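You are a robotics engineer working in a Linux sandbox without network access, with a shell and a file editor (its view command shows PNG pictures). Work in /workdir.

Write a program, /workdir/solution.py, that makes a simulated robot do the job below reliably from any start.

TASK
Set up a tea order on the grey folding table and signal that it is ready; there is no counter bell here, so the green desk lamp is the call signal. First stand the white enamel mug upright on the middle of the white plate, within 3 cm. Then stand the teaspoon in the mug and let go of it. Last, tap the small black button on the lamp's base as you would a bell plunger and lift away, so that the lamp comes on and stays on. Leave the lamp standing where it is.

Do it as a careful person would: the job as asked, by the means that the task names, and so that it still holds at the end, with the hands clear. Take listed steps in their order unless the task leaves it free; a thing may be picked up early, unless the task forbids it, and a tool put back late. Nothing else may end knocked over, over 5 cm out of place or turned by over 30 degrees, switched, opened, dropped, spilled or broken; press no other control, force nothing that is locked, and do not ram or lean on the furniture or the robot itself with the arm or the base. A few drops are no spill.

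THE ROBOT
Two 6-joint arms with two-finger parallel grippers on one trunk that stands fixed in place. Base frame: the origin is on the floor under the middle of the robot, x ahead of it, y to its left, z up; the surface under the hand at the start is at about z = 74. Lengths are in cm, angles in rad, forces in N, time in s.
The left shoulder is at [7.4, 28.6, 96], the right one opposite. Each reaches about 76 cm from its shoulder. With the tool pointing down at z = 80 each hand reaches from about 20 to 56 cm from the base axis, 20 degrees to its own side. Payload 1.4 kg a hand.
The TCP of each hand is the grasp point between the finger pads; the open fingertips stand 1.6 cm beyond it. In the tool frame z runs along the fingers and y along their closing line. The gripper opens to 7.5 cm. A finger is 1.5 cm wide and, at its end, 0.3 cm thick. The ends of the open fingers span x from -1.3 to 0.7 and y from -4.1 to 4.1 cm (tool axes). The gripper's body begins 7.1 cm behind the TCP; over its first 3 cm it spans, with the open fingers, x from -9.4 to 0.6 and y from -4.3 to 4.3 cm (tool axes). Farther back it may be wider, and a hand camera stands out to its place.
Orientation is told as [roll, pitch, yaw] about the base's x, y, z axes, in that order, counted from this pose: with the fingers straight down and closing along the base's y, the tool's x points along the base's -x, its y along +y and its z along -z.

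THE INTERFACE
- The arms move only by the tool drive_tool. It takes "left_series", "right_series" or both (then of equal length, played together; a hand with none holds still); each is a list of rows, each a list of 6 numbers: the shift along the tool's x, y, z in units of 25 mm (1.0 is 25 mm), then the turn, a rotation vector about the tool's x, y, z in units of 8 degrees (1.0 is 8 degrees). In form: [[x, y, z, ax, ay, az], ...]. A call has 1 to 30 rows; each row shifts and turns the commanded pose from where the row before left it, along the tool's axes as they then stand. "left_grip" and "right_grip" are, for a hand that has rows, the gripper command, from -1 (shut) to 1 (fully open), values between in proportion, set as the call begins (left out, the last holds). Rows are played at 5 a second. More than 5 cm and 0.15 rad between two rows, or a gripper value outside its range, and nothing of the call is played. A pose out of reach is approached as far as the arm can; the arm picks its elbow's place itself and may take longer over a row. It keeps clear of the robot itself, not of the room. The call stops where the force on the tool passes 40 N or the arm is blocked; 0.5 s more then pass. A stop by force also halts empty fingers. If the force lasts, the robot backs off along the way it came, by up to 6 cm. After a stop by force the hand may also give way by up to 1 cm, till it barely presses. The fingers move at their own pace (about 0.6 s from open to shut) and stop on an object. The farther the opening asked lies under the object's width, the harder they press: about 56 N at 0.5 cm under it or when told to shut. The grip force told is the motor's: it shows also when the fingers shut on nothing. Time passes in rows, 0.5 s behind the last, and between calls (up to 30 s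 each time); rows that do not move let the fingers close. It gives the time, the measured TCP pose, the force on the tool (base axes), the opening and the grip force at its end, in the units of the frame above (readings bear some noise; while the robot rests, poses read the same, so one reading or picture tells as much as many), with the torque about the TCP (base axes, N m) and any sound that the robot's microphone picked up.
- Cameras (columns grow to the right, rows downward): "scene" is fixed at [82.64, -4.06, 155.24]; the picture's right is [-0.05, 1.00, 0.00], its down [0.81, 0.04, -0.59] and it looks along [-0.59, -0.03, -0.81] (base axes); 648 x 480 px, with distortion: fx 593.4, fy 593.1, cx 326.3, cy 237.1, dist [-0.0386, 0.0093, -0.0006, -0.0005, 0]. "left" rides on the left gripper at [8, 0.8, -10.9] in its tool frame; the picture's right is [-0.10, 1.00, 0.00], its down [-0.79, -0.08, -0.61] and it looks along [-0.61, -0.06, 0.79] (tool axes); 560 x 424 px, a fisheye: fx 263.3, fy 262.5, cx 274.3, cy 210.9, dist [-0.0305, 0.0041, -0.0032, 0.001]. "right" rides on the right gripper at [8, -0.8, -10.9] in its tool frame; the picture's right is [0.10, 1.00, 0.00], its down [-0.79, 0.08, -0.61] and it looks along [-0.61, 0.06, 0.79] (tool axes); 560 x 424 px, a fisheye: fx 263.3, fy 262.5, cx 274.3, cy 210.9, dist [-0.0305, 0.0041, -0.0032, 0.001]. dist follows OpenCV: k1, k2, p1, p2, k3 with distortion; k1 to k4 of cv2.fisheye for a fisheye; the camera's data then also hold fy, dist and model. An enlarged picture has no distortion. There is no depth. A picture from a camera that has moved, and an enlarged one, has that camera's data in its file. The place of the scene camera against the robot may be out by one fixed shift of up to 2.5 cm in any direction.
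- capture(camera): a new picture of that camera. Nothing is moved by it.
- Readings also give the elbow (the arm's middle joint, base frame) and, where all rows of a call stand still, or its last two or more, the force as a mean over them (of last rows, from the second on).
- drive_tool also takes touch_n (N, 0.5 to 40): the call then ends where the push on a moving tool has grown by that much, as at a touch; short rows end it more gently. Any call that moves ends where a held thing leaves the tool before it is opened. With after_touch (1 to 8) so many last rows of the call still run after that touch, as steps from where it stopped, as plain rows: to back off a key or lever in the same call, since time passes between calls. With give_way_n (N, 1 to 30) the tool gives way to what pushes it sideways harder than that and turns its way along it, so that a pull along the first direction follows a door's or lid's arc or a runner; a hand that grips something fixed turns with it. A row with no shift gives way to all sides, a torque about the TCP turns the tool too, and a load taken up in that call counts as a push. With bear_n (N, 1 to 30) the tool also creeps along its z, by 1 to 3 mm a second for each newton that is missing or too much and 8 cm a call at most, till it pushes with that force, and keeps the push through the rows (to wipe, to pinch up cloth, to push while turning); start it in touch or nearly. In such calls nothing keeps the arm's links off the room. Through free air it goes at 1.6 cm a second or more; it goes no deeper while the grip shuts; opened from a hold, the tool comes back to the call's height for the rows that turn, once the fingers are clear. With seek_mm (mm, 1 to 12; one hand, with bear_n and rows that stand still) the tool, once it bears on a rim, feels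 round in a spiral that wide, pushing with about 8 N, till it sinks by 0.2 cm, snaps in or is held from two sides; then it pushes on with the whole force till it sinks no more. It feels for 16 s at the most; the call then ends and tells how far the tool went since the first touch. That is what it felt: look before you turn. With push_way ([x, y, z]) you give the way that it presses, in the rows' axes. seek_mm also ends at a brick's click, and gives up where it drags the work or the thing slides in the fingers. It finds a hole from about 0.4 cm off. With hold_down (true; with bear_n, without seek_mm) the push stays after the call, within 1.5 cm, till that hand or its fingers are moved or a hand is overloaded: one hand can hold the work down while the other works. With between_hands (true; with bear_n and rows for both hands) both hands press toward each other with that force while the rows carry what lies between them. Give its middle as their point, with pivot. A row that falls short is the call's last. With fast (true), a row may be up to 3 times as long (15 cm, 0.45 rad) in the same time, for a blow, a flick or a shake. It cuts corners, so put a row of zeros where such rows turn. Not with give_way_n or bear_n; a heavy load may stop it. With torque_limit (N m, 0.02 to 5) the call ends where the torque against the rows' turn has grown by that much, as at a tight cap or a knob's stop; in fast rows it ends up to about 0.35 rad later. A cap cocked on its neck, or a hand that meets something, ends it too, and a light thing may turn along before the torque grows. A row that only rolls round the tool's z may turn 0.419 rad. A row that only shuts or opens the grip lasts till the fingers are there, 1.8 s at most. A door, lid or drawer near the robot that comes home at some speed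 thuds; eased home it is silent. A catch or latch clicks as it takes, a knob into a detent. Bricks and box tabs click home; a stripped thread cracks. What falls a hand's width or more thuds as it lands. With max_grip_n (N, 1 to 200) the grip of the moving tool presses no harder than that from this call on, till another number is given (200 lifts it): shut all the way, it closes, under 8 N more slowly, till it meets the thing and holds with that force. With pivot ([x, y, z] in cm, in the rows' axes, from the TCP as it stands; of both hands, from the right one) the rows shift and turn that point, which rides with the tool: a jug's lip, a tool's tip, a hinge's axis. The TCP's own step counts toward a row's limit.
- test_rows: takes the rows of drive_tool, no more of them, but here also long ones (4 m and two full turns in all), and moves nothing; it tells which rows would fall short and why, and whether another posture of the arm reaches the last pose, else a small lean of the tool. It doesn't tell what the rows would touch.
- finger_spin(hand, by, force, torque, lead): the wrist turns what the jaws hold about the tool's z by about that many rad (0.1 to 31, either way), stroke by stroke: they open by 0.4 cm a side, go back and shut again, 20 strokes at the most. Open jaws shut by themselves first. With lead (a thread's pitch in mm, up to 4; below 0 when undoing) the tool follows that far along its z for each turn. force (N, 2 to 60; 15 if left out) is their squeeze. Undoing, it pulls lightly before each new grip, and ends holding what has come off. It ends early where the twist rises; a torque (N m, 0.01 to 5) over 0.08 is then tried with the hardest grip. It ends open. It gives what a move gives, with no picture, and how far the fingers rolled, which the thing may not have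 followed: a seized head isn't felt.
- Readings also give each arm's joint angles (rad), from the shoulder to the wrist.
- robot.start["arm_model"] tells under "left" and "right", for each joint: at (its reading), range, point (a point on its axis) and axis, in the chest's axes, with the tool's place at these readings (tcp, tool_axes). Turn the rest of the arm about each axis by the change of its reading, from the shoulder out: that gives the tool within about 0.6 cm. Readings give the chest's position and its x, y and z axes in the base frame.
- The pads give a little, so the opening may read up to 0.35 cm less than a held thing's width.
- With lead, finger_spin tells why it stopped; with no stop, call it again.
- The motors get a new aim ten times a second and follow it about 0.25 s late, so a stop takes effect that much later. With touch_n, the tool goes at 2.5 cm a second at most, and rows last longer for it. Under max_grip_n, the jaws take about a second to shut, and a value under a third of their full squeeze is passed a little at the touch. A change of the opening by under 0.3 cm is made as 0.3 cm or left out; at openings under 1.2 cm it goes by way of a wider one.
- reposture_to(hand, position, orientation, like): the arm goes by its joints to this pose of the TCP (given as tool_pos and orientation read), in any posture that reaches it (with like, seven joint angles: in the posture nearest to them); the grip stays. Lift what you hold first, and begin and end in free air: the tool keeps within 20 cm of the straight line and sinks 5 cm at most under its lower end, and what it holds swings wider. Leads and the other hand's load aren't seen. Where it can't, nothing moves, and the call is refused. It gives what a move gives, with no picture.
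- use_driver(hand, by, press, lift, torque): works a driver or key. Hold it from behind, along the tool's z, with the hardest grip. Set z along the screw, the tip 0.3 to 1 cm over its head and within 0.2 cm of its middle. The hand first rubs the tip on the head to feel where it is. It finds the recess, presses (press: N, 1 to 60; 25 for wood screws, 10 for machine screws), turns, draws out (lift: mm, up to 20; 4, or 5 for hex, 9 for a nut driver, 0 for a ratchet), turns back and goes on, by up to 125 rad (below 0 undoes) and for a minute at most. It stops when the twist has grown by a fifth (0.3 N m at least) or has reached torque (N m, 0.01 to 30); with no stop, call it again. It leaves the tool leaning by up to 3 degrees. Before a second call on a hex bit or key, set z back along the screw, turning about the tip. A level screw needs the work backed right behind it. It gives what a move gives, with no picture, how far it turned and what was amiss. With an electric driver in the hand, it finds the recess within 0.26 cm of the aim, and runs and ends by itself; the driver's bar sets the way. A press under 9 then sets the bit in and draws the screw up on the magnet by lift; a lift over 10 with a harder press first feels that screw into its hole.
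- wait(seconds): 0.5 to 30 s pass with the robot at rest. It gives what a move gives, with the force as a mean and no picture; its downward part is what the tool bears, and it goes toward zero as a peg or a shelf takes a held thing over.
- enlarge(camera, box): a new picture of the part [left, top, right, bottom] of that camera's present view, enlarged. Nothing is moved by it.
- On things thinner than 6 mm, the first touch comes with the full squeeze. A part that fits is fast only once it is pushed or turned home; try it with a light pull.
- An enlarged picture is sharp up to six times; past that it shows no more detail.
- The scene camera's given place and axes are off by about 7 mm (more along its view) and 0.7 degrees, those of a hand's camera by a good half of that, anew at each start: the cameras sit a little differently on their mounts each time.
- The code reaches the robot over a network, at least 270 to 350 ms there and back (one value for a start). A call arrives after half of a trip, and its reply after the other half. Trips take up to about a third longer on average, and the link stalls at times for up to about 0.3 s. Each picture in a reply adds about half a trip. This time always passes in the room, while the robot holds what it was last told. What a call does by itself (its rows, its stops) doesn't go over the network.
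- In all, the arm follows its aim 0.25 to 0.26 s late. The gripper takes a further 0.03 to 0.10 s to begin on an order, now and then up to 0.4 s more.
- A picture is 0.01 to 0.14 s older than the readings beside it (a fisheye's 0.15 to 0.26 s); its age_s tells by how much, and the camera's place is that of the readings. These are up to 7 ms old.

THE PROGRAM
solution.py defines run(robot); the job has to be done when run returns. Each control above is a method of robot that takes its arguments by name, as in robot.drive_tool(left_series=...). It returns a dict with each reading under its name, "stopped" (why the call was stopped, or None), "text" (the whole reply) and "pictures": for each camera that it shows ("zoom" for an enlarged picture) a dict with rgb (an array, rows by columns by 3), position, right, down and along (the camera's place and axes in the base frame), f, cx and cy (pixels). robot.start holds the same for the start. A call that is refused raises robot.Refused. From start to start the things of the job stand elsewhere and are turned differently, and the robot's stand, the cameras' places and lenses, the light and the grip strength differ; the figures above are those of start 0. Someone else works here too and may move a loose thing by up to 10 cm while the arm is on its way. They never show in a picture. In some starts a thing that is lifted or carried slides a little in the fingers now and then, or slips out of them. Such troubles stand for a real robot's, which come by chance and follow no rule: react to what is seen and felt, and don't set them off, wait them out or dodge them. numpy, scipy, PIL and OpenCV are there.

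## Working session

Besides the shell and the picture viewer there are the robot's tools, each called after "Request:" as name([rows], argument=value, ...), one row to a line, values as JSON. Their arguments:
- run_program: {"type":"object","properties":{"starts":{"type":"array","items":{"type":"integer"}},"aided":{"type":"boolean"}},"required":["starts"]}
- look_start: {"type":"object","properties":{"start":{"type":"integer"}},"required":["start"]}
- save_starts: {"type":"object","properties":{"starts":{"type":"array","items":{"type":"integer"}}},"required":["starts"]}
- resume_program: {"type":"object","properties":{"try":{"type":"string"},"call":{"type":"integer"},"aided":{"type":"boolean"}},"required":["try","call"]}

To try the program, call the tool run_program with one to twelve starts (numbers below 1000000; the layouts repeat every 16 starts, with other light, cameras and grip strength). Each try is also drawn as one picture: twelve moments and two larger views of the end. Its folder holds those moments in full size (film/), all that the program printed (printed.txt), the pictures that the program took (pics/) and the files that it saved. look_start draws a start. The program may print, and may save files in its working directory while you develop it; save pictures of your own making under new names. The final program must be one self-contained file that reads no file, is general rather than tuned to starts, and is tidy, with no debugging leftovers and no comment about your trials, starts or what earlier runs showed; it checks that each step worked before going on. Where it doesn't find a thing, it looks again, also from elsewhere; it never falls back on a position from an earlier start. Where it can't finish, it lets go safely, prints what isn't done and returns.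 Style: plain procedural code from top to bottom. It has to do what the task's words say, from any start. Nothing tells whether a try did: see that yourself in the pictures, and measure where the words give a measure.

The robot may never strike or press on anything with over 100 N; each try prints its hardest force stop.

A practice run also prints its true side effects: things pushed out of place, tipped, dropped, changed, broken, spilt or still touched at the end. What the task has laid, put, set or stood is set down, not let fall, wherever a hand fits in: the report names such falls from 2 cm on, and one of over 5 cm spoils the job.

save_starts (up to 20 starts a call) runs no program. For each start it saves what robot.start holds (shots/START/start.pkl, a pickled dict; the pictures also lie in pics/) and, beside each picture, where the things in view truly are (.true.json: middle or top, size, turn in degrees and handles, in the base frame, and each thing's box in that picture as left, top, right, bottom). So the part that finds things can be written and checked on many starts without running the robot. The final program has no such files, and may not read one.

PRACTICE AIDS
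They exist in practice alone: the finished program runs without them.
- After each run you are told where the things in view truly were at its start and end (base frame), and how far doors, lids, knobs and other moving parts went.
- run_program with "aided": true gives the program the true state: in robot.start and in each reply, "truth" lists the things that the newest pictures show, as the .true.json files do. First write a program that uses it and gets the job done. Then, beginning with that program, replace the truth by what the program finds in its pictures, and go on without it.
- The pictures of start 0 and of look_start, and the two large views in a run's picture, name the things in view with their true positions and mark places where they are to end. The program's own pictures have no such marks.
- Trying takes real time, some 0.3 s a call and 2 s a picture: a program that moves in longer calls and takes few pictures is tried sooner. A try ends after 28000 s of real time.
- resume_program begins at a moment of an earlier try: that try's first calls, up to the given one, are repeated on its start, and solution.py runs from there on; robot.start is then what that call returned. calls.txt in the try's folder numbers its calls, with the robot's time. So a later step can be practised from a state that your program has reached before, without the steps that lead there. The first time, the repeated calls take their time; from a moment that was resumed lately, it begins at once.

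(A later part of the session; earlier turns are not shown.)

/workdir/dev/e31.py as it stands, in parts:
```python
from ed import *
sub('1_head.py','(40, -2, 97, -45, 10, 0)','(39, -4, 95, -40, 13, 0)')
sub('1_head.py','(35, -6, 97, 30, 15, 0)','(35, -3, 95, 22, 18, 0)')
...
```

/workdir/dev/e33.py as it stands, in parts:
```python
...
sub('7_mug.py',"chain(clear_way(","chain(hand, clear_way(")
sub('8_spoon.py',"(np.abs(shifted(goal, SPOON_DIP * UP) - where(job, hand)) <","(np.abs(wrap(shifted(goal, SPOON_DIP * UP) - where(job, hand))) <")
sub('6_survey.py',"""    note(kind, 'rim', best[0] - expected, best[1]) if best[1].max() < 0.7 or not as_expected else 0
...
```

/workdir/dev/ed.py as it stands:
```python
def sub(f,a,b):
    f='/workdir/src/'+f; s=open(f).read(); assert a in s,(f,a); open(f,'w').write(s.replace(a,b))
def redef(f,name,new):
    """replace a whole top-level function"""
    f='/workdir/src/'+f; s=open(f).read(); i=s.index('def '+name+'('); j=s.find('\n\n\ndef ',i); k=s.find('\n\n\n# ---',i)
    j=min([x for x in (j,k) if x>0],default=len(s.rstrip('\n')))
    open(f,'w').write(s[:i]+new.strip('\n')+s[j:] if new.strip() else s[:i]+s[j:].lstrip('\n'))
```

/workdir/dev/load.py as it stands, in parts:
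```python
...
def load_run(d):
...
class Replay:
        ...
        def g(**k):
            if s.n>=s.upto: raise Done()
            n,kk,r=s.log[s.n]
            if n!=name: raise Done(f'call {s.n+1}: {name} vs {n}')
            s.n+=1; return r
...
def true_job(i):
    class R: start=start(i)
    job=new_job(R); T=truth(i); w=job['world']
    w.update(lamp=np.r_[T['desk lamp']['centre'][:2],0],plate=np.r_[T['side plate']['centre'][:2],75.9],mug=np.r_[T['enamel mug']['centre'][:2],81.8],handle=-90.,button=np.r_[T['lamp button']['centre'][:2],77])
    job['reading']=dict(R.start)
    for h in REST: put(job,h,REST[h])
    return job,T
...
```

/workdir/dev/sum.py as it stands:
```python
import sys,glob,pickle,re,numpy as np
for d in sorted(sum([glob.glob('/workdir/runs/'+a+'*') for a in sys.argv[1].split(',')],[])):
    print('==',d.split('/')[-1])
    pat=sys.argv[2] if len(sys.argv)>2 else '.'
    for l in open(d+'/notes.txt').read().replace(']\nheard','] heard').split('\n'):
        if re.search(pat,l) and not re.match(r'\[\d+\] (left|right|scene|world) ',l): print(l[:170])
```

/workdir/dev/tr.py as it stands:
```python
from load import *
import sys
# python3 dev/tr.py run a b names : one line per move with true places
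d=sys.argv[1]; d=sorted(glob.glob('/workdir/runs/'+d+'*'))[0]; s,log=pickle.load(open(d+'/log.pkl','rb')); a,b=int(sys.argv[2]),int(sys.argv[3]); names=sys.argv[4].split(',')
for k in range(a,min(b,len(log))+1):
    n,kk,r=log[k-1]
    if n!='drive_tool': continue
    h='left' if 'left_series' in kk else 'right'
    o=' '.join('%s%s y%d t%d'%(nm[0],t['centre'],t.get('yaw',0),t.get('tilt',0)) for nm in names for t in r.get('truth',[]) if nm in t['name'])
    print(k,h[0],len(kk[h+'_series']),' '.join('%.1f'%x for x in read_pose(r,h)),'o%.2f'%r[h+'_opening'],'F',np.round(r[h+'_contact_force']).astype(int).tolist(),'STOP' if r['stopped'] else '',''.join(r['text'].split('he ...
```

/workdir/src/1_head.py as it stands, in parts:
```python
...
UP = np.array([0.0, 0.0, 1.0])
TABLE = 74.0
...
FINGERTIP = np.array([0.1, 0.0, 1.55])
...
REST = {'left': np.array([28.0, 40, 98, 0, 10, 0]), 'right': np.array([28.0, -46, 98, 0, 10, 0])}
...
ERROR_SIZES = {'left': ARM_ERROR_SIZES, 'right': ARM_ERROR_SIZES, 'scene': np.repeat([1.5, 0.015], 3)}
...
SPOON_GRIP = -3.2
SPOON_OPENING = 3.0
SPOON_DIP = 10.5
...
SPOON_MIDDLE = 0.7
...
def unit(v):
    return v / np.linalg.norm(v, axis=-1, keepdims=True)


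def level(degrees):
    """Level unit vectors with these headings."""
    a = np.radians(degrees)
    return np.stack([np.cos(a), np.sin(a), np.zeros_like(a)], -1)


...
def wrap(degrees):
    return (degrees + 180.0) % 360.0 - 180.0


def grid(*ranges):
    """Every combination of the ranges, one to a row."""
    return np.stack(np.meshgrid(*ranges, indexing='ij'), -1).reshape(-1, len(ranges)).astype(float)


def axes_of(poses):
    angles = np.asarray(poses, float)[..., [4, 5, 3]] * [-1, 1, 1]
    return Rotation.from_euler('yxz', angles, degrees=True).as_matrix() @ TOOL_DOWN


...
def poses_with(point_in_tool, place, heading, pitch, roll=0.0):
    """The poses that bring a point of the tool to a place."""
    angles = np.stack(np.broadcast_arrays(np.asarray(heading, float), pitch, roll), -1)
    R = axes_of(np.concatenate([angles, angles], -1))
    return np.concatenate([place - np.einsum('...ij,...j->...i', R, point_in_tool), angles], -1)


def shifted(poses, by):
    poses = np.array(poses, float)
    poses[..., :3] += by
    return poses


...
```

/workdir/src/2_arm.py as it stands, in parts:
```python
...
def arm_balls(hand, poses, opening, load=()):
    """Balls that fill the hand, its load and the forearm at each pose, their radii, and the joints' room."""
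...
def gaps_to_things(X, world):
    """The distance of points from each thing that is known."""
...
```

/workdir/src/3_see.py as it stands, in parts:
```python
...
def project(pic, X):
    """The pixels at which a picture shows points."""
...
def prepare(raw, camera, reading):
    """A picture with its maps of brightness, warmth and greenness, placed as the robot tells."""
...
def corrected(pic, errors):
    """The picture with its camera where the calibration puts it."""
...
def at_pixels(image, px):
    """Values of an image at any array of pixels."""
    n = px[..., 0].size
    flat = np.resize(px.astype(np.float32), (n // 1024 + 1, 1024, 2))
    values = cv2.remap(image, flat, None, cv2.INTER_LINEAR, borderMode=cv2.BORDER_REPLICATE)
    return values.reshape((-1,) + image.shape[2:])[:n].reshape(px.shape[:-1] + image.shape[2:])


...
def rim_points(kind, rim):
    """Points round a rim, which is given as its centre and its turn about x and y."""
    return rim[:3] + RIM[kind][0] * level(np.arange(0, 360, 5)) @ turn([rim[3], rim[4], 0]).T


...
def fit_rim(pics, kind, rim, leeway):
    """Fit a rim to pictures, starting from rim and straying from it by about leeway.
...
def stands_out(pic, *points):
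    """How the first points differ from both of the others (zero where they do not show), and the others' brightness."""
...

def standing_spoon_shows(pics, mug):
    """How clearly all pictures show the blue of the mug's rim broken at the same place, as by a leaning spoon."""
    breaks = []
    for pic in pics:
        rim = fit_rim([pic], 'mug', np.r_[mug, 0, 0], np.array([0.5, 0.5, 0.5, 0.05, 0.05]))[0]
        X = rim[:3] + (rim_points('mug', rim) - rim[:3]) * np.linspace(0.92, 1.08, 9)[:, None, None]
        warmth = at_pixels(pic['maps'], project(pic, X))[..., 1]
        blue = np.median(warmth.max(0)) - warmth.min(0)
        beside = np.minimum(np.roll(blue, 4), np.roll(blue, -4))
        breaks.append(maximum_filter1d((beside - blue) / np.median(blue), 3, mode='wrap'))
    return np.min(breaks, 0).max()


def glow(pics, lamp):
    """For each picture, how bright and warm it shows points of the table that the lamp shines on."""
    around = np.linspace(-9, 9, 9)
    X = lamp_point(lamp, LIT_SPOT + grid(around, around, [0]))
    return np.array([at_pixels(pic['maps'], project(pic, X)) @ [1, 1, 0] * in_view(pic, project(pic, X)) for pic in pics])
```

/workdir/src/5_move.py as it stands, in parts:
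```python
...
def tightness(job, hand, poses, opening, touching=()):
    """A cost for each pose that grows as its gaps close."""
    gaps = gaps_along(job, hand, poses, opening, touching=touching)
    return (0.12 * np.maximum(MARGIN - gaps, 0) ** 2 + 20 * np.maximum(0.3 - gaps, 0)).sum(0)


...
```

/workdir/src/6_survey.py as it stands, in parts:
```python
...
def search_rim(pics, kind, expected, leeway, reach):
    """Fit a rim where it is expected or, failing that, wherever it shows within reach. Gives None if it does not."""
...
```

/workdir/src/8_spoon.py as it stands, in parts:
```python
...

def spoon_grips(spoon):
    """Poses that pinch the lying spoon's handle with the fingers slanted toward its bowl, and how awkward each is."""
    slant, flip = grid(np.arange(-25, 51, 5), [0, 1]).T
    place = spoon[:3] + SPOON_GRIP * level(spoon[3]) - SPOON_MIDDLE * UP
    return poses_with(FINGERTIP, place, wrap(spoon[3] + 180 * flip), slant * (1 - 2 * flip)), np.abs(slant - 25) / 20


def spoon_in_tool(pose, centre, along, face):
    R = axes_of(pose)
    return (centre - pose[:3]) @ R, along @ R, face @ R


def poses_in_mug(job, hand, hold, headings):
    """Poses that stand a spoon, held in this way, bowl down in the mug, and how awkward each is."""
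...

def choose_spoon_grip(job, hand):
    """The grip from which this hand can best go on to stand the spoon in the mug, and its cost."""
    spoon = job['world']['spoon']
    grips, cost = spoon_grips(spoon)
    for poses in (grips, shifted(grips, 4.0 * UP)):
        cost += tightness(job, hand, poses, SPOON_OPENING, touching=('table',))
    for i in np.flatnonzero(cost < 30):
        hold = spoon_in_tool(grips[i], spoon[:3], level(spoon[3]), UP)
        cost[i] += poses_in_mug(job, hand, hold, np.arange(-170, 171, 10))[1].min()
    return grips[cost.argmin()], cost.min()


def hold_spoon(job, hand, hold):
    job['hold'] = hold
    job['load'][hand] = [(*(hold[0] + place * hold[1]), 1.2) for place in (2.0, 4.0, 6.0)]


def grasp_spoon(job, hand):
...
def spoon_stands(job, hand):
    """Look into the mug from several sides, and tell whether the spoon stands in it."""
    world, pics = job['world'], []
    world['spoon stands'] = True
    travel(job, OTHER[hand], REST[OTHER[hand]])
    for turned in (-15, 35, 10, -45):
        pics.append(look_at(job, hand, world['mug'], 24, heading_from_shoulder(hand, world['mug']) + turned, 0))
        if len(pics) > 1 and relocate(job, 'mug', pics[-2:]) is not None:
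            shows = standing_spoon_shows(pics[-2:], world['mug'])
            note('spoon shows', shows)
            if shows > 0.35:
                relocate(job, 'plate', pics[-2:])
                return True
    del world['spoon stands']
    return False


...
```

```bash
cd /workdir && python3 dev/sum.py 021_start51 | cut -c1-150 | sed -n '3,60p'; python3 dev/sum.py 021_start61 'costs|nearer|gripped|set down|stands|held|rim' | cut -c1-150
```

```text
[28] mug stands [64.03, -7.67, 81.75] [44.24, -12.92, 75.9] 20.3
[28] costs 2.67 1.84
[28] watch [0.0, 0.0, 10.0] 0.7 7.87
[35] mug rim [0.01, -0.47, 0.17, 0.07, -0.02] [0.1, 0.51, 0.04]
[39] gripped [67.21, -10.13, 80.99, 50.0, 50.0, 0.0] [67.2, -9.86, 81.62, 49.92, 50.59, 0.6] 0.7 59.1
[44] hold [61.82, -8.39, 83.18, -0.03, 0.05] [0.34, -0.17, -0.64, -0.14, -0.12] [0.1, 0.67, 0.07] 0.65
[48] hold [61.8, -8.64, 85.79, -0.18, -0.07] [0.1, 0.3, -0.05, -0.0, -0.0] [0.06, 0.69, 0.1] 0.65
[52] hold [56.08, -9.38, 86.8, -0.18, -0.07] [-0.09, -0.46, 0.0, 0.0, 0.0] [0.29, 0.61, 0.0] 0.65
[56] hold [49.88, -10.53, 86.4, -0.18, -0.08] [-0.0, -0.33, 0.05, 0.0, -0.0] [0.31, 0.62, 0.01] 0.65
[60] hold [44.01, -10.78, 85.99, -0.18, -0.08] [-0.04, -0.2, -0.01, -0.0, -0.0] [0.28, 0.6, 0.08] 0.65
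[67] set down 1.13 [44.78, -12.03, 74.53] [44.36, -12.84, 75.9]
[75] mug rim [0.29, 1.93, -0.04, 0.03, -0.0] [0.51, 0.62]
[77] empty mug shows 0.11
[77] mug stands [44.8, -10.07, 82.68] [44.34, -12.84, 75.9] 2.2
[77] costs 0.14 28.39
[77] watch [0.0, 0.0, 10.0] 0.7 3.53
[87] gripped [42.85, -6.53, 80.65, 30.0, 10.0, 0.0] [42.78, -6.42, 80.65, 30.01, 10.11, -0.11] 0.78 59.1
[93] hold [44.93, -11.73, 86.47, 0.02, -0.02] [0.54, 0.58, -0.01, 0.01, 0.09] [0.04, 0.61, 0.33] 0.73
[97] hold [44.81, -12.56, 86.11, 0.03, 0.08] [-0.01, -0.01, -0.02, -0.0, 0.0] [0.08, 0.62, 0.35] 0.73
[104] set down 1.17 [44.79, -12.14, 74.52] [44.4, -12.8, 75.9]
[114] empty mug shows 0.17
[114] mug stands [45.26, -12.26, 82.59] [44.39, -12.8, 75.9] 0.87
[118] spoon [35.4, 5.27, 74.7, 44.91] [0.71, 0.49]
[121] near spoon [35.84, 5.87, 74.7, 46.59] [0.44, 0.6, 0.0, 1.68] [0.55]
[131] gripped 1.06 [33.24, 3.15, 75.45, 46.59, 25.0, 0.0] [33.47, 3.5, 75.71, 46.67, 26.19, 0.16] 0.65
[132] lifted 0.65
[133] STOP stopped in row 8 (right hand): the held thing left the tool; the commanded 
[138] spoon shows 0.32
[140] spoon shows 0.28
[142] spoon shows 0.28
[146] spoon [34.51, -9.38, 74.7, 75.5] [0.36, 0.53]
[149] spoon [34.43, -9.31, 74.7, 76.34] [0.4, 0.44]
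[154] spoon shows 0.1
[156] spoon shows 0.12
[158] spoon shows 0.05
[162] spoon [34.52, -8.86, 74.7, 72.16] [0.65, 0.55]
[167] spoon shows 0.44
[174] collar [53.36, 17.55, 76.3] [53.32, 17.6, 76.17] 206 15.1
[181] tapped [0.32, -0.0, 0.07] [-0.09, 0.18, 1.12, 0.05, -0.56, -0.1] ] heard: click
[185] rise [0.58, 0.4, 0.55]
== 021_start61
[28] mug stands [70.61, -7.12, 81.75] [48.57, -16.75, 75.9] 23.79
[28] costs 3.61 1.48
[41] gripped [67.32, -5.04, 81.25, 60.0, 60.0, 0.0] [67.99, -4.96, 81.75, 59.35, 61.36, -1.45] 0.84 52.8
[74] set down 1.3 [49.1, -15.98, 74.92] [48.66, -16.65, 75.9]
[84] mug stands [47.91, -15.97, 82.64] [48.61, -16.7, 75.9] 0.72
[98] gripped 1.04 [49.21, 14.59, 75.47, 62.32, -15.0, 0.0] [49.06, 14.59, 75.72, 62.67, -15.77, 0.43] 0.7
```

View /workdir/runs/021_start51/film.png

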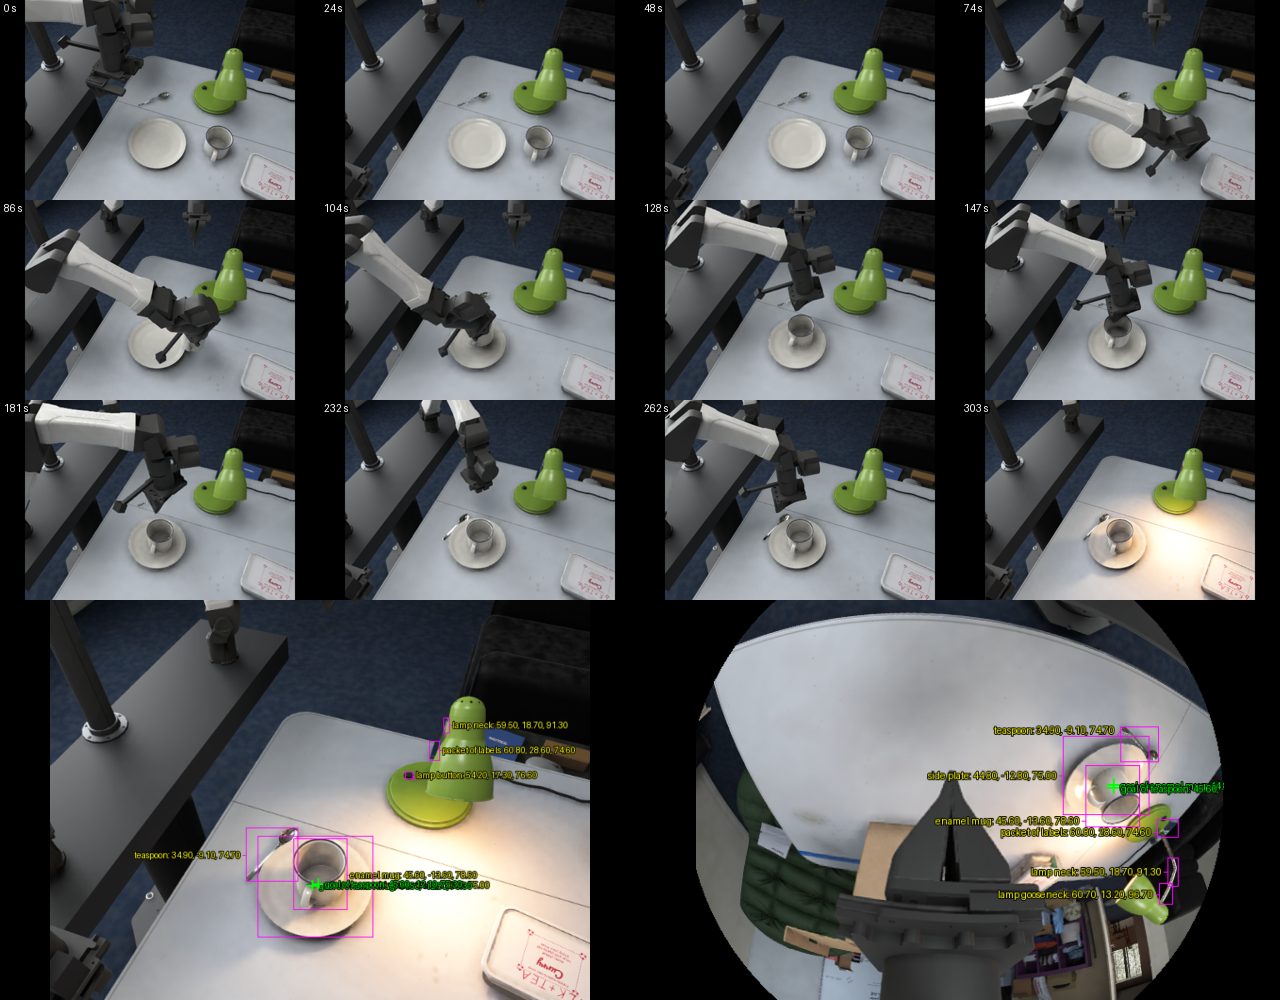

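```bash
cd /workdir && python3 - <<'E'
import sys; sys.path.insert(0,'dev')
from load import *
import re
T=[];F=[]
for d in sorted(glob.glob('runs/01[7-9]*')+glob.glob('runs/02*')):
    try: s,log=pickle.load(open(d+'/log.pkl','rb'))
    except: continue
    for l in open(d+'/notes.txt'):
        m=re.match(r'\[(\d+)\] (spoon|empty mug) shows (.*)',l)
        if m:
            r=log[int(m[1])-1][2]; sp=[t for t in r.get('truth',[]) if 'teaspoon' in t['name']]
            (T if sp and sp[0]['centre'][2]>78 else F).append((float(m[3]),d[5:],int(m[1])))
print('true',sorted(T)[:8],len(T)); print('false',sorted(F)[-10:],len(F))
s,log=load_run('021_start51'); ims=[]
for k in (165,167,138,140):
    n,kk,r=log[k-1]
    for c,p in r.get('pictures',{}).items(): ims.append(p['rgb'][40:300,150:430])
print(len(ims)); sheet(ims,4,'/workdir/pics/a.png',(420,390))
E
```

```text
true [(0.16, '018_start1', 117), (0.25, '018_start1', 115), (0.48, '018_start1', 161), (0.49, '018_start1', 154), (0.51, '017_start47', 98), (0.51, '018_start1', 168), (0.53, '017_start36', 182), (0.54, '021_start61', 116)] 43
false [(0.36, '020_start53', 28), (0.36, '020_start61', 64), (0.38, '020_start61', 78), (0.41, '019_start21', 43), (0.41, '020_start61', 43), (0.44, '021_start51', 167), (0.48, '020_start61', 71), (0.53, '020_start61', 50), (0.55, '020_start61', 57), (0.6, '019_start21', 28)] 126
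4
```

View /workdir/pics/a.png

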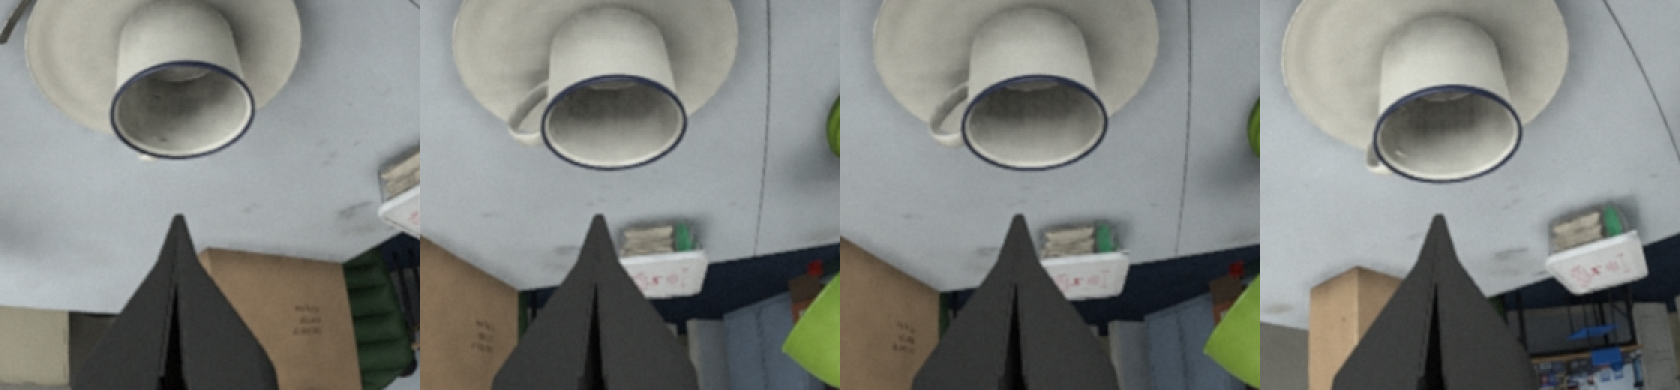

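```bash
cd /workdir && cat > dev/t32.py <<'E'
from load import *
import re,ast
D=[]
for d in sorted(glob.glob('runs/01[7-9]*')+glob.glob('runs/02*')):
    try: s,log=load_run(d)
    except Exception as e: print(d,e); continue
    N=open(d+'/notes.txt').read().split('\n')
    err={m[1]:np.array(ast.literal_eval(m[2]))*ERROR_SIZES[m[1]] for l in N for m in [re.match(r'\[\d+\] (left|right|scene) (\[.*\])',l)] if m}
    for l in N:
        m=re.match(r'\[(\d+)\] (spoon|empty mug) shows (.*)',l)
        if not m: continue
        k=int(m[1]); r=log[k-1][2]; sp=[t for t in r.get('truth',[]) if 'teaspoon' in t['name']]; mug=[t for t in r.get('truth',[]) if 'mug' in t['name']]
        if not mug or mug[0]['centre'][2]<78.3: continue
        pics=[]; j=k
        while len(pics)<2:
            n,kk,rr=log[j-1]
            if n=='capture':
                c=kk['camera']; i=j
                while log[i-1][0]!='drive_tool': i-=1
                pics.append(corrected(prepare(rr['pictures'][c],c,log[i-1][2]),err))
            j-=1
        c=np.array(mug[0]['centre'])+1.6*level(mug[0]['yaw']+180); c[2]=82.5
        f=search_rim(pics,'mug',np.r_[c,0,0],np.array([2,2,0.7,0.08,0.08]),6)
        if f is None: print('no rim',d,k); continue
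        for p in pics: p['maps']=p['maps'].astype(np.float16)
        D.append((d[5:],k,bool(sp and sp[0]['centre'][2]>78),float(m[3]),pics,f[0][:3],(np.array(sp[0]['centre'])-c) if sp else None))
pickle.dump(D,open('/tmp/stand.pkl','wb')); print(len(D),sum(d[2] for d in D))
print([(round(float(np.hypot(*d[6][:2])),1),round(float(d[6][2]),1)) for d in D if d[2]])
E
python3 dev/t32.py | grep -v '^mug rim'
```

```text
107 33
[(3.8, -0.7), (3.1, -1.2), (1.5, -2.2), (2.9, -1.5), (2.7, -1.6), (3.0, -1.4), (2.2, -1.9), (1.8, -2.2), (2.7, -1.6), (2.0, -2.0), (2.4, -1.8), (2.6, -1.6), (2.7, -1.7), (2.6, -1.7), (2.7, -1.6), (2.9, -1.6), (2.8, -1.6), (2.2, -1.9), (2.4, -1.8), (2.6, -1.6), (2.8, -1.6), (2.8, -1.6), (2.5, -1.7), (2.2, -1.9), (2.8, -1.6), (2.2, -1.9), (3.0, -1.4), (2.8, -1.5), (2.8, -1.4), (3.0, -1.4), (2.1, -2.0), (2.8, -1.6), (2.2, -1.9)]
```

```bash
cd /workdir && cat > dev/t33.py <<'E'
from load import *
import time
D=pickle.load(open('/tmp/stand.pkl','rb'))
def shows(pics,mug,mode):
    heading,skew,lean=grid(np.arange(-180,180,3),np.arange(-45,46,9),np.arange(16,49,4)).T
    along=np.sin(np.radians(lean))[:,None]*level(heading+skew)+np.cos(np.radians(lean))[:,None]*UP
    spine=(mug+3.8*level(heading))[:,None]+np.array([-3,-2.2,-1.4,1.2,2.0,2.8,3.6])[:,None]*along[:,None]
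    S=[]
    for pic in pics:
        across=unit(np.cross(spine-pic['position'],along[:,None]))
        apart,_=stands_out(pic,spine,spine+0.75*across,spine-0.75*across)
        clear=np.clip(np.abs(apart[...,0])/0.3,0,1)
        if mode==0: S.append(clear.mean(1))
        if mode==1: S.append(np.sort(clear,1)[:,:-2].mean(1))
        if mode==2: S.append(clear[:,3:].mean(1))
        if mode==3: S.append(np.sqrt(clear[:,3:].mean(1)*clear[:,:3].mean(1)))
    return np.min(S,0).max(),np.mean(S,0).max()
R={}
for name,k,true,old,pics,mug,off in D:
    for p in pics: p['maps']=p['maps'].astype(np.float32)
    for mode in range(4):
        for j,v in enumerate(shows(pics,mug,mode)): R.setdefault((mode,j),[]).append((round(float(v),2),name,k,true))
for key,v in R.items():
    print(key,'T',[x[0] for x in sorted(v) if x[3]][:6],'F',[x[0] for x in sorted(v) if not x[3]][-6:])
print([x[:3] for x in sorted(R[0,1]) if x[3]][:4],[x[:3] for x in sorted(R[0,1]) if not x[3]][-4:])
E
python3 dev/t33.py
```

```text
(0, 0) T [0.52, 0.6, 0.62, 0.66, 0.69, 0.73] F [0.52, 0.52, 0.53, 0.54, 0.55, 0.57]
(0, 1) T [0.55, 0.64, 0.67, 0.68, 0.78, 0.79] F [0.59, 0.59, 0.59, 0.62, 0.63, 0.72]
(1, 0) T [0.34, 0.43, 0.47, 0.53, 0.57, 0.62] F [0.34, 0.35, 0.36, 0.37, 0.37, 0.4]
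(1, 1) T [0.48, 0.54, 0.54, 0.57, 0.69, 0.7] F [0.44, 0.45, 0.47, 0.47, 0.5, 0.62]
(2, 0) T [0.6, 0.61, 0.66, 0.77, 0.79, 0.88] F [0.78, 0.79, 0.8, 0.83, 0.85, 0.89]
(2, 1) T [0.7, 0.73, 0.77, 0.84, 0.89, 0.9] F [0.84, 0.85, 0.88, 0.89, 0.9, 0.92]
(3, 0) T [0.48, 0.55, 0.59, 0.61, 0.62, 0.64] F [0.46, 0.47, 0.48, 0.49, 0.51, 0.51]
(3, 1) T [0.54, 0.64, 0.65, 0.66, 0.72, 0.74] F [0.52, 0.52, 0.52, 0.55, 0.58, 0.71]
[(0.55, '019_start1', 114), (0.64, '019_start17', 138), (0.67, '019_start24', 127), (0.68, '017_start37', 111)] [(0.59, '021_start52', 114), (0.62, '020_start52', 126), (0.63, '017_start42', 111), (0.72, '017_start43', 75)]
```

```bash
cd /workdir && cat >> dev/t33.py <<'E'
ims=[]
for name,k in (('019_start1',114),('019_start17',138),('019_start24',127),('017_start43',75),('017_start42',111),('020_start52',126)):
    for d in D:
        if d[:2]==(name,k):
            for p in d[4]:
                u,v=project(p,d[5]).astype(int); g=np.clip(np.exp(p['maps'][max(v-90,0):v+90,max(u-90,0):u+90,0])-8,0,255).astype(np.uint8); ims.append(np.dstack([g]*3))
sheet(ims,6,'/workdir/pics/a.png',(270,270))
E
python3 dev/t33.py >/dev/null
```

```text
(no output)
```

View /workdir/pics/a.png

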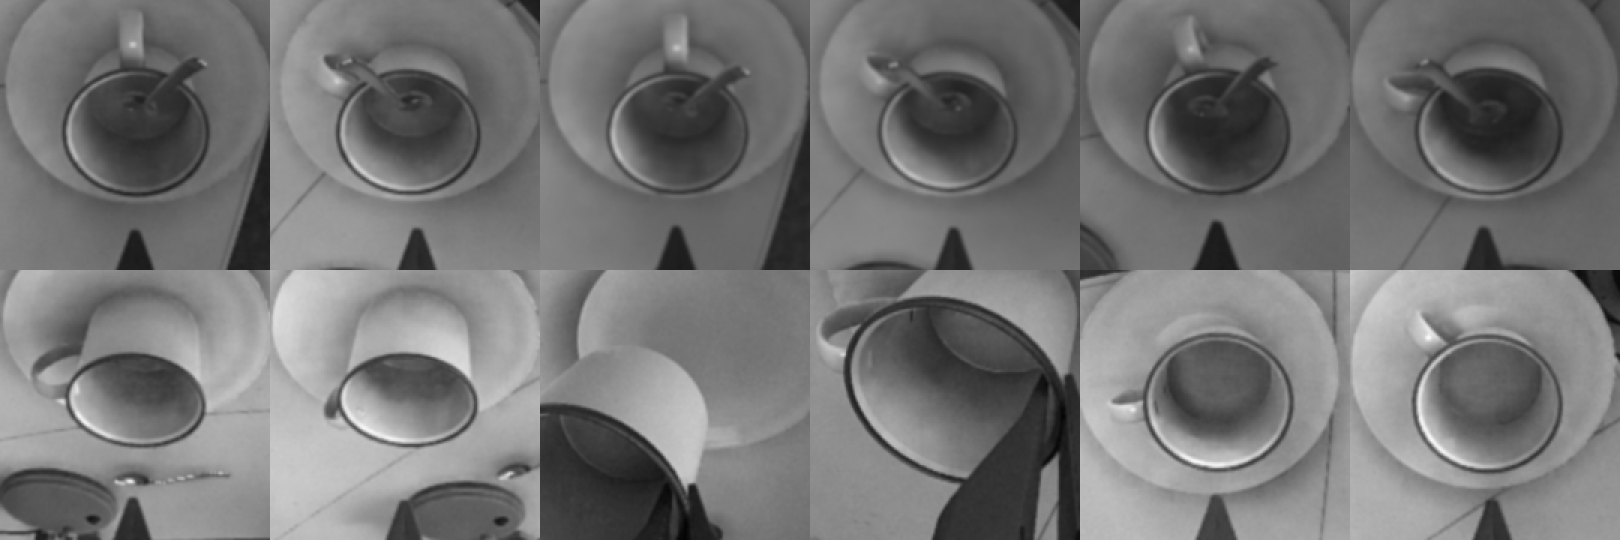

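```bash
cd /workdir && cat > dev/t34.py <<'E'
from load import *
import time
D=pickle.load(open('/tmp/stand.pkl','rb'))
def parts(pics,mug,contrast):
    B=[];S=[]
    for pic in pics:
        rim = fit_rim([pic], 'mug', np.r_[mug, 0, 0], np.array([0.5, 0.5, 0.5, 0.05, 0.05]))[0]
        X = rim[:3] + (rim_points('mug', rim) - rim[:3]) * np.linspace(0.92, 1.08, 9)[:, None, None]
        warmth = at_pixels(pic['maps'], project(pic, X))[..., 1]
        blue = np.median(warmth.max(0)) - warmth.min(0)
        beside = np.minimum(np.roll(blue, 4), np.roll(blue, -4))
        B.append(maximum_filter1d((beside - blue) / np.median(blue), 3, mode='wrap'))
        heading,skew,lean=grid(np.arange(0,360,2.5),np.arange(-45,46,9),np.arange(16,49,8)).T
        along=np.sin(np.radians(lean))[:,None]*level(heading+skew)+np.cos(np.radians(lean))[:,None]*UP
        spine=(rim[:3]+3.8*level(heading))[:,None]+np.array([-3,-2.2,-1.4,1.2,2.0,2.8,3.6])[:,None]*along[:,None]
        across=unit(np.cross(spine-pic['position'],along[:,None]))
        apart,_=stands_out(pic,spine,spine+0.75*across,spine-0.75*across)
        S.append(np.clip(np.abs(apart[...,0])/contrast,0,1).mean(1))
    return np.array(B),np.array(S)
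R={}
for name,k,true,old,pics,mug,off in D:
    for p in pics: p['maps']=p['maps'].astype(np.float32)
    for c in (0.15,0.3):
        B,S=parts(pics,mug,c); b=np.clip(B.min(0),0,0.7); s=S.mean(0).reshape(72,-1).max(1); s2=S.min(0).reshape(72,-1).max(1); bm=np.clip(B.mean(0),0,0.7)
        for j,v in enumerate((b,s,b*s,b*s2,bm*s,bm*s2,b+s)): R.setdefault((c,j),[]).append((round(float(v.max()),2),name,k,true))
for key,v in R.items():
    print(key,'T',[x[0] for x in sorted(v) if x[3]][:6],'F',[x[0] for x in sorted(v) if not x[3]][-6:])
v=R[0.3,2]; print([x[:3] for x in sorted(v) if x[3]][:4],[x[:3] for x in sorted(v) if not x[3]][-4:])
E
python3 dev/t34.py
```

```text
(0.15, 0) T [0.52, 0.54, 0.54, 0.59, 0.65, 0.66] F [0.28, 0.28, 0.28, 0.29, 0.31, 0.45]
(0.15, 1) T [0.73, 0.79, 0.84, 0.85, 0.86, 0.89] F [0.76, 0.77, 0.77, 0.77, 0.79, 0.85]
(0.15, 2) T [0.48, 0.51, 0.52, 0.54, 0.54, 0.54] F [0.12, 0.12, 0.13, 0.13, 0.13, 0.17]
(0.15, 3) T [0.46, 0.47, 0.47, 0.48, 0.51, 0.52] F [0.09, 0.09, 0.1, 0.11, 0.11, 0.12]
(0.15, 4) T [0.51, 0.54, 0.55, 0.56, 0.59, 0.6] F [0.15, 0.16, 0.16, 0.18, 0.25, 0.52]
(0.15, 5) T [0.46, 0.48, 0.48, 0.51, 0.56, 0.57] F [0.12, 0.13, 0.13, 0.14, 0.16, 0.36]
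(0.15, 6) T [1.42, 1.43, 1.47, 1.47, 1.49, 1.5] F [0.82, 0.83, 0.84, 0.85, 0.88, 0.9]
(0.3, 0) T [0.52, 0.54, 0.54, 0.59, 0.65, 0.66] F [0.28, 0.28, 0.28, 0.29, 0.31, 0.45]
(0.3, 1) T [0.53, 0.64, 0.66, 0.71, 0.78, 0.79] F [0.57, 0.58, 0.58, 0.59, 0.61, 0.67]
(0.3, 2) T [0.37, 0.37, 0.44, 0.45, 0.46, 0.46] F [0.09, 0.09, 0.09, 0.11, 0.11, 0.11]
(0.3, 3) T [0.32, 0.34, 0.36, 0.39, 0.41, 0.41] F [0.06, 0.07, 0.08, 0.08, 0.08, 0.08]
(0.3, 4) T [0.37, 0.45, 0.46, 0.46, 0.48, 0.5] F [0.11, 0.11, 0.12, 0.12, 0.16, 0.47]
(0.3, 5) T [0.32, 0.36, 0.4, 0.41, 0.41, 0.47] F [0.08, 0.09, 0.09, 0.09, 0.1, 0.32]
(0.3, 6) T [1.23, 1.23, 1.34, 1.35, 1.36, 1.36] F [0.64, 0.66, 0.66, 0.68, 0.71, 0.83]
[(0.37, '019_start1', 114), (0.37, '020_start59', 103), (0.44, '017_start36', 182), (0.45, '019_start17', 138)] [(0.09, '020_start52', 149), (0.11, '017_start42', 111), (0.11, '019_start21', 84), (0.11, '020_start52', 151)]
```

```bash
cd /workdir && python3 - <<'E'
import sys; sys.path.insert(0,'dev')
from ed import *
s=open('src/3_see.py').read().replace("\n\n\n\ndef standing_spoon_shows","\n\n\ndef standing_spoon_shows"); open('src/3_see.py','w').write(s)
redef('3_see.py','standing_spoon_shows','''
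def standing_spoon_shows(pics, mug):
    """How clearly all pictures show the blue of the mug's rim broken at one place, and a handle leaning across there."""
    heading, skew, lean = grid(np.arange(0, 360, 2.5), np.arange(-45, 46, 9), np.arange(16, 49, 8)).T
    along = unit(np.tan(np.radians(lean))[:, None] * level(heading + skew) + UP)[:, None]
    handle = 3.8 * level(heading)[:, None] + np.array([-3.0, -2.2, -1.4, 1.2, 2.0, 2.8, 3.6])[:, None] * along
    breaks, streaks = [], []
    for pic in pics:
        rim = fit_rim([pic], 'mug', np.r_[mug, 0, 0], np.array([0.5, 0.5, 0.5, 0.05, 0.05]))[0]
        X = rim[:3] + (rim_points('mug', rim) - rim[:3]) * np.linspace(0.92, 1.08, 9)[:, None, None]
        warmth = at_pixels(pic['maps'], project(pic, X))[..., 1]
        blue = np.median(warmth.max(0)) - warmth.min(0)
        beside = np.minimum(np.roll(blue, 4), np.roll(blue, -4))
        breaks.append(maximum_filter1d((beside - blue) / np.median(blue), 3, mode='wrap'))
        spine = rim[:3] + handle
        across = 0.75 * unit(np.cross(spine - pic['position'], along))
        apart, _ = stands_out(pic, spine, spine + across, spine - across)
        streaks.append(np.minimum(np.abs(apart[..., 0]) / 0.15, 1).mean(1))
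    return (np.minimum(np.min(breaks, 0), 0.7) * np.min(streaks, 0).reshape(72, -1).max(1)).max()
''')
sub('8_spoon.py','shows > 0.35','shows > 0.28')
E
cat dev/t12.py; cat > dev/t35.py <<'E'
from load import *
D=pickle.load(open('/tmp/stand.pkl','rb')); v=[]
for name,k,true,old,pics,mug,off in D:
    for p in pics: p['maps']=p['maps'].astype(np.float32)
    v.append((round(float(standing_spoon_shows(pics,mug)),2),true))
print([x for x,t in sorted(v) if t][:5],[x for x,t in sorted(v) if not t][-5:])
E
python3 dev/t35.py; python3 dev/tr.py 021_start51 131 134 teaspoon
```

```text
from load import *
from multiprocessing import Pool
def one(i):
    job,T=true_job(i); w=job['world']; w['mug']=w['plate']*[1,1,0]+[0,0,82.5]; s0=np.r_[T['teaspoon']['centre'][:2],74.7,T['teaspoon']['yaw']]; row=[]; tot=[]
    rng=np.random.default_rng(i); edge=w['lamp'][0]-37.5; left=w['lamp'][1]+15
    for a in [None]+list(range(0,360,45)):
        w['spoon']=s=s0+(0 if a is None else np.r_[8.5*level(a),rng.uniform(-25,25)])
        ends=s[:3]+np.linspace(-7,7,5)[:,None]*level(s[3])
        if np.linalg.norm(ends[:,:2]-w['lamp'][:2],axis=1).min()<9.5 or np.linalg.norm(ends[:,:2]-w['plate'][:2],axis=1).min()<10.5 or s[0]<edge+2 or s[1]>left: row.append('     .    '); continue
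        r=[choose_spoon_grip(job,h) for h in REST]; k=int(r[1][1]<r[0][1]); g,c=r[k]
        row.append('%s%3d%4d%s '%('LR'[k],g[4],min(c,999),'!' if c>30 else ' ')); tot.append(c)
    return '%2d '%i+''.join(row),tot
with Pool(4) as p: R=p.map(one,range(16))
for r,t in R: print(r)
tot=np.concatenate([t for r,t in R]); print((tot>30).mean(),(tot>15).mean())
[0.46, 0.47, 0.47, 0.48, 0.51] [0.09, 0.1, 0.11, 0.11, 0.12]
131 r 4 33.9 4.0 76.0 47.7 28.2 -0.6 o0.65 F [-1, -1, 8]   t[36.2 5.9 74.7] y46 t3
132 r 7 33.1 3.0 78.6 47.8 25.7 -1.0 o0.65 F [0, 0, -2]   t[35.4 4.8 77.0] y46 t3
133 r 22 36.6 -7.9 87.5 81.5 -5.2 -2.1 o0.00 F [0, 1, 0] STOP  t[34.9 -9.1 74.7] y74 t18
134 r 18 28.2 -46.4 98.0 1.2 11.2 -1.9 o0.00 F [-1, 0, -1]   t[34.9 -9.1 74.7] y74 t18
```

```bash
cd /workdir && python3 - <<'E'
import sys; sys.path.insert(0,'dev')
from ed import *
redef('8_spoon.py','spoon_grips','''
def spoon_grips(spoon):
    """Poses that pinch the lying spoon's handle with the fingers slanted toward its bowl, and how awkward each is."""
    along, slant, flip = grid(np.arange(-2, 4), np.arange(-25, 51, 5), [0, 1]).T
    place = spoon[:3] + (SPOON_GRIP + along[:, None]) * level(spoon[3]) - SPOON_MIDDLE * UP
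    poses = poses_with(FINGERTIP, place, wrap(spoon[3] + 180 * flip), slant * (1 - 2 * flip))
    return poses, np.abs(slant - 25) / 20 + np.interp(along, [-2, 0, 3], [3, 0, 3])
''')
redef('8_spoon.py','choose_spoon_grip','''
def choose_spoon_grip(job, hand):
    """The grip from which this hand can best go on to stand the spoon in the mug: its cost, pose and opening."""
    spoon, best = job['world']['spoon'], (30.0, None, None)
    under = ('table', 'plate') if spoon[2] > TABLE + SPOON_MIDDLE + 0.1 else ('table',)
    for opening in SPOON_OPENINGS:
        grips, cost = spoon_grips(spoon)
        cost += 2 * (SPOON_OPENINGS[0] - opening)
        for poses in (grips, shifted(grips, 4.0 * UP)):
            cost += tightness(job, hand, poses, opening, touching=under)
        for i in np.argsort(cost):
            if cost[i] < best[0]:
                hold = spoon_in_tool(grips[i], spoon[:3], level(spoon[3]), UP)
                total = cost[i] + poses_in_mug(job, hand, hold, np.arange(-170, 171, 10))[1].min()
                best = min(best, (total, grips[i], opening), key=lambda choice: choice[0])
    return best
''')
sub('1_head.py',"SPOON_OPENING = 3.0","SPOON_OPENINGS = (3.0, 1.8)")
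E
cat > dev/t36.py <<'E'
from load import *
from multiprocessing import Pool
import time
def one(i):
    job,T=true_job(i); w=job['world']; w['mug']=w['plate']*[1,1,0]+[0,0,82.5]; rng=np.random.default_rng(i); out=[]
    while len(out)<8:
        on=len(out)>=5
        r=rng.uniform(5.5,9.3) if on else rng.uniform(10,15)
        s=np.r_[w['plate'][:2]+r*level(rng.uniform(30,200))[:2],74.7+1.3*on,rng.uniform(-180,180)]
        ends=s[:3]+np.linspace(-7,7,15)[:,None]*level(s[3]); d=np.linalg.norm(ends[:,:2]-w['plate'][:2],axis=1).min()
        if (on and d<4.3) or (not on and not 9.3<d<11.3) or np.linalg.norm(ends[:,:2]-w['lamp'][:2],axis=1).min()<9.5: continue
        w['spoon']=s; t=time.time()
        r=[choose_spoon_grip(job,h) for h in REST]; k=int(r[1][0]<r[0][0]); c,g,o=r[k]
        if g is None: out.append((on,30,0,0,0,0,time.time()-t)); continue
        X,rad,_=arm_balls(list(REST)[k],g[None],o); G=gaps_to_things(X,w)
        out.append((on,c,o,(g[:3]+axes_of(g)@FINGERTIP-s[:3])@level(s[3]),(G['plate']-rad)[0,10*on:].min(),(G['mug']-rad).min(),time.time()-t))
    return out
with Pool(4) as p: R=np.array(sum(p.map(one,range(16)),[]),float)
for on in (0,1):
    r=R[R[:,0]==on]; print('on',on,'cost pct',np.percentile(r[:,1],[25,50,75,90,100]).round(1),'time',r[:,6].max().round(1))
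    print(r[np.argsort(-r[:,1])][:14,1:6].round(1).tolist())
E
time python3 dev/t36.py
```

```text
on 0 cost pct [ 2.4  6.4 13.8 25.9 30. ] time 11.1
[[30.0, 0.0, 0.0, 0.0, 0.0], [30.0, 0.0, 0.0, 0.0, 0.0], [30.0, 0.0, 0.0, 0.0, 0.0], [30.0, 0.0, 0.0, 0.0, 0.0], [28.7, 3.0, -3.2, -1.0, 2.9], [28.6, 1.8, -0.2, -0.6, 2.3], [28.6, 3.0, -3.2, -1.0, 1.6], [28.4, 1.8, -0.2, -0.7, 1.9], [25.7, 1.8, -0.2, -0.5, 2.5], [25.4, 1.8, -5.2, -0.6, 4.4], [24.5, 1.8, -5.2, -0.5, 4.6], [23.0, 1.8, -0.2, -0.3, 0.7], [22.8, 1.8, -0.2, 0.9, 0.6], [21.9, 1.8, -0.2, -0.4, 2.0]]
on 1 cost pct [ 0.9  1.6  3.7  8.9 30. ] time 9.3
[[30.0, 0.0, 0.0, 0.0, 0.0], [21.3, 1.8, -4.2, 2.6, 0.2], [15.9, 1.8, -0.2, 4.3, 0.4], [10.8, 3.0, -0.2, 4.7, 0.3], [9.0, 3.0, -0.2, 4.6, 0.7], [8.8, 3.0, -0.2, 4.6, 0.7], [8.3, 3.0, -0.2, 4.9, 0.5], [7.2, 1.8, -5.2, 2.6, 0.4], [6.1, 3.0, -0.2, 5.1, 0.6], [5.6, 3.0, -1.2, 5.1, 0.8], [4.9, 3.0, -5.2, 2.0, 0.5], [4.3, 3.0, -4.2, 1.3, 0.4], [3.5, 3.0, -4.2, 2.0, 0.9], [3.5, 3.0, -3.2, 5.0, 1.5]]
real	1m3.366s
user	1m48.482s
sys	0m11.685s
```

```bash
cd /workdir && cat > dev/t37.py <<'E'
from load import *
from multiprocessing import Pool
def one(i):
    job,T=true_job(i); w=job['world']; w['mug']=w['plate']*[1,1,0]+[0,0,82.5]; rng=np.random.default_rng(i); out=[]; s0=np.r_[T['teaspoon']['centre'][:2],74.7,T['teaspoon']['yaw']]; edge=w['lamp'][0]-37.5; left=w['lamp'][1]+15
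    while len(out)<13:
        kind=0 if not out else 1 if len(out)<7 else 2
        s=s0.copy()
        if kind==1: s+=np.r_[rng.uniform(5,10)*level(rng.uniform(0,360)),rng.uniform(-30,30)]
        if kind==2: s[:2]+=rng.uniform(0,0.7)*(w['plate']-s0[:3])[:2]+rng.normal(0,3,2); s[3]+=rng.normal(0,60)
        ends=s[:3]+np.linspace(-7,7,15)[:,None]*level(s[3]); d=np.linalg.norm(ends[:,:2]-w['plate'][:2],axis=1).min()
        if kind and (d<11.3 or np.linalg.norm(ends[:,:2]-w['lamp'][:2],axis=1).min()<9.5 or s[0]<edge+2 or s[1]>left): continue
        w['spoon']=s
        r=[choose_spoon_grip(job,h) for h in REST]; k=int(r[1][0]<r[0][0]); c,g,o=r[k]
        out.append((kind,c,i,*s[[0,1,3]],*((0,0) if g is None else (o,(g[:3]+axes_of(g)@FINGERTIP-s[:3])@level(s[3])))))
    return out
with Pool(4) as p: R=np.array(sum(p.map(one,range(16)),[]),float)
for on in (0,1,2):
    r=R[R[:,0]==on]; print('kind',on,'cost pct',np.percentile(r[:,1],[25,50,75,90,100]).round(1),'std grip',(np.abs(r[:,7]+3.2)<0.1).mean(),(r[:,6]==3).mean())
    print(r[np.argsort(-r[:,1])][:7,1:].round(1).tolist())
E
time python3 dev/t37.py
```

```text
kind 0 cost pct [0.2 0.3 0.8 2.  2.8] std grip 1.0 1.0
[[2.8, 1.0, 32.4, 24.4, 2.0, 3.0, -3.2], [2.5, 8.0, 31.3, 25.5, 30.0, 3.0, -3.2], [1.5, 7.0, 39.8, 20.3, -158.0, 3.0, -3.2], [0.9, 13.0, 46.6, 10.4, -119.0, 3.0, -3.2], [0.7, 14.0, 45.8, 13.8, 98.0, 3.0, -3.2], [0.6, 5.0, 30.7, 25.4, 55.0, 3.0, -3.2], [0.5, 15.0, 34.0, 28.1, -174.0, 3.0, -3.2]]
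kind 1 cost pct [0.2 0.4 1.2 1.9 7.9] std grip 0.9479166666666666 1.0
[[7.9, 5.0, 24.9, 17.2, 39.1, 3.0, -2.2], [7.0, 1.0, 24.7, 29.3, 5.0, 3.0, -4.2], [7.0, 8.0, 26.1, 20.8, 27.1, 3.0, -4.2], [7.0, 8.0, 27.3, 29.7, 17.1, 3.0, -4.2], [6.8, 1.0, 28.7, 33.4, -2.6, 3.0, -4.2], [4.3, 8.0, 26.5, 19.1, 54.7, 3.0, -3.2], [2.8, 1.0, 32.5, 19.3, 4.3, 3.0, -3.2]]
kind 2 cost pct [0.2 0.5 1.3 3.1 7.1] std grip 0.9791666666666666 0.9895833333333334
[[7.1, 0.0, 25.4, 12.5, -13.8, 3.0, -2.2], [6.7, 13.0, 42.2, 9.2, -55.1, 3.0, -4.2], [5.7, 1.0, 29.2, 26.0, 0.8, 3.0, -3.2], [5.4, 1.0, 29.6, 20.6, 7.7, 3.0, -3.2], [5.1, 1.0, 31.2, 17.8, 15.0, 3.0, -3.2], [4.6, 12.0, 33.6, -1.2, 9.9, 1.8, -3.2], [4.5, 1.0, 31.5, 18.2, 18.4, 3.0, -3.2]]
real	1m39.506s
user	2m36.424s
sys	0m19.709s
```

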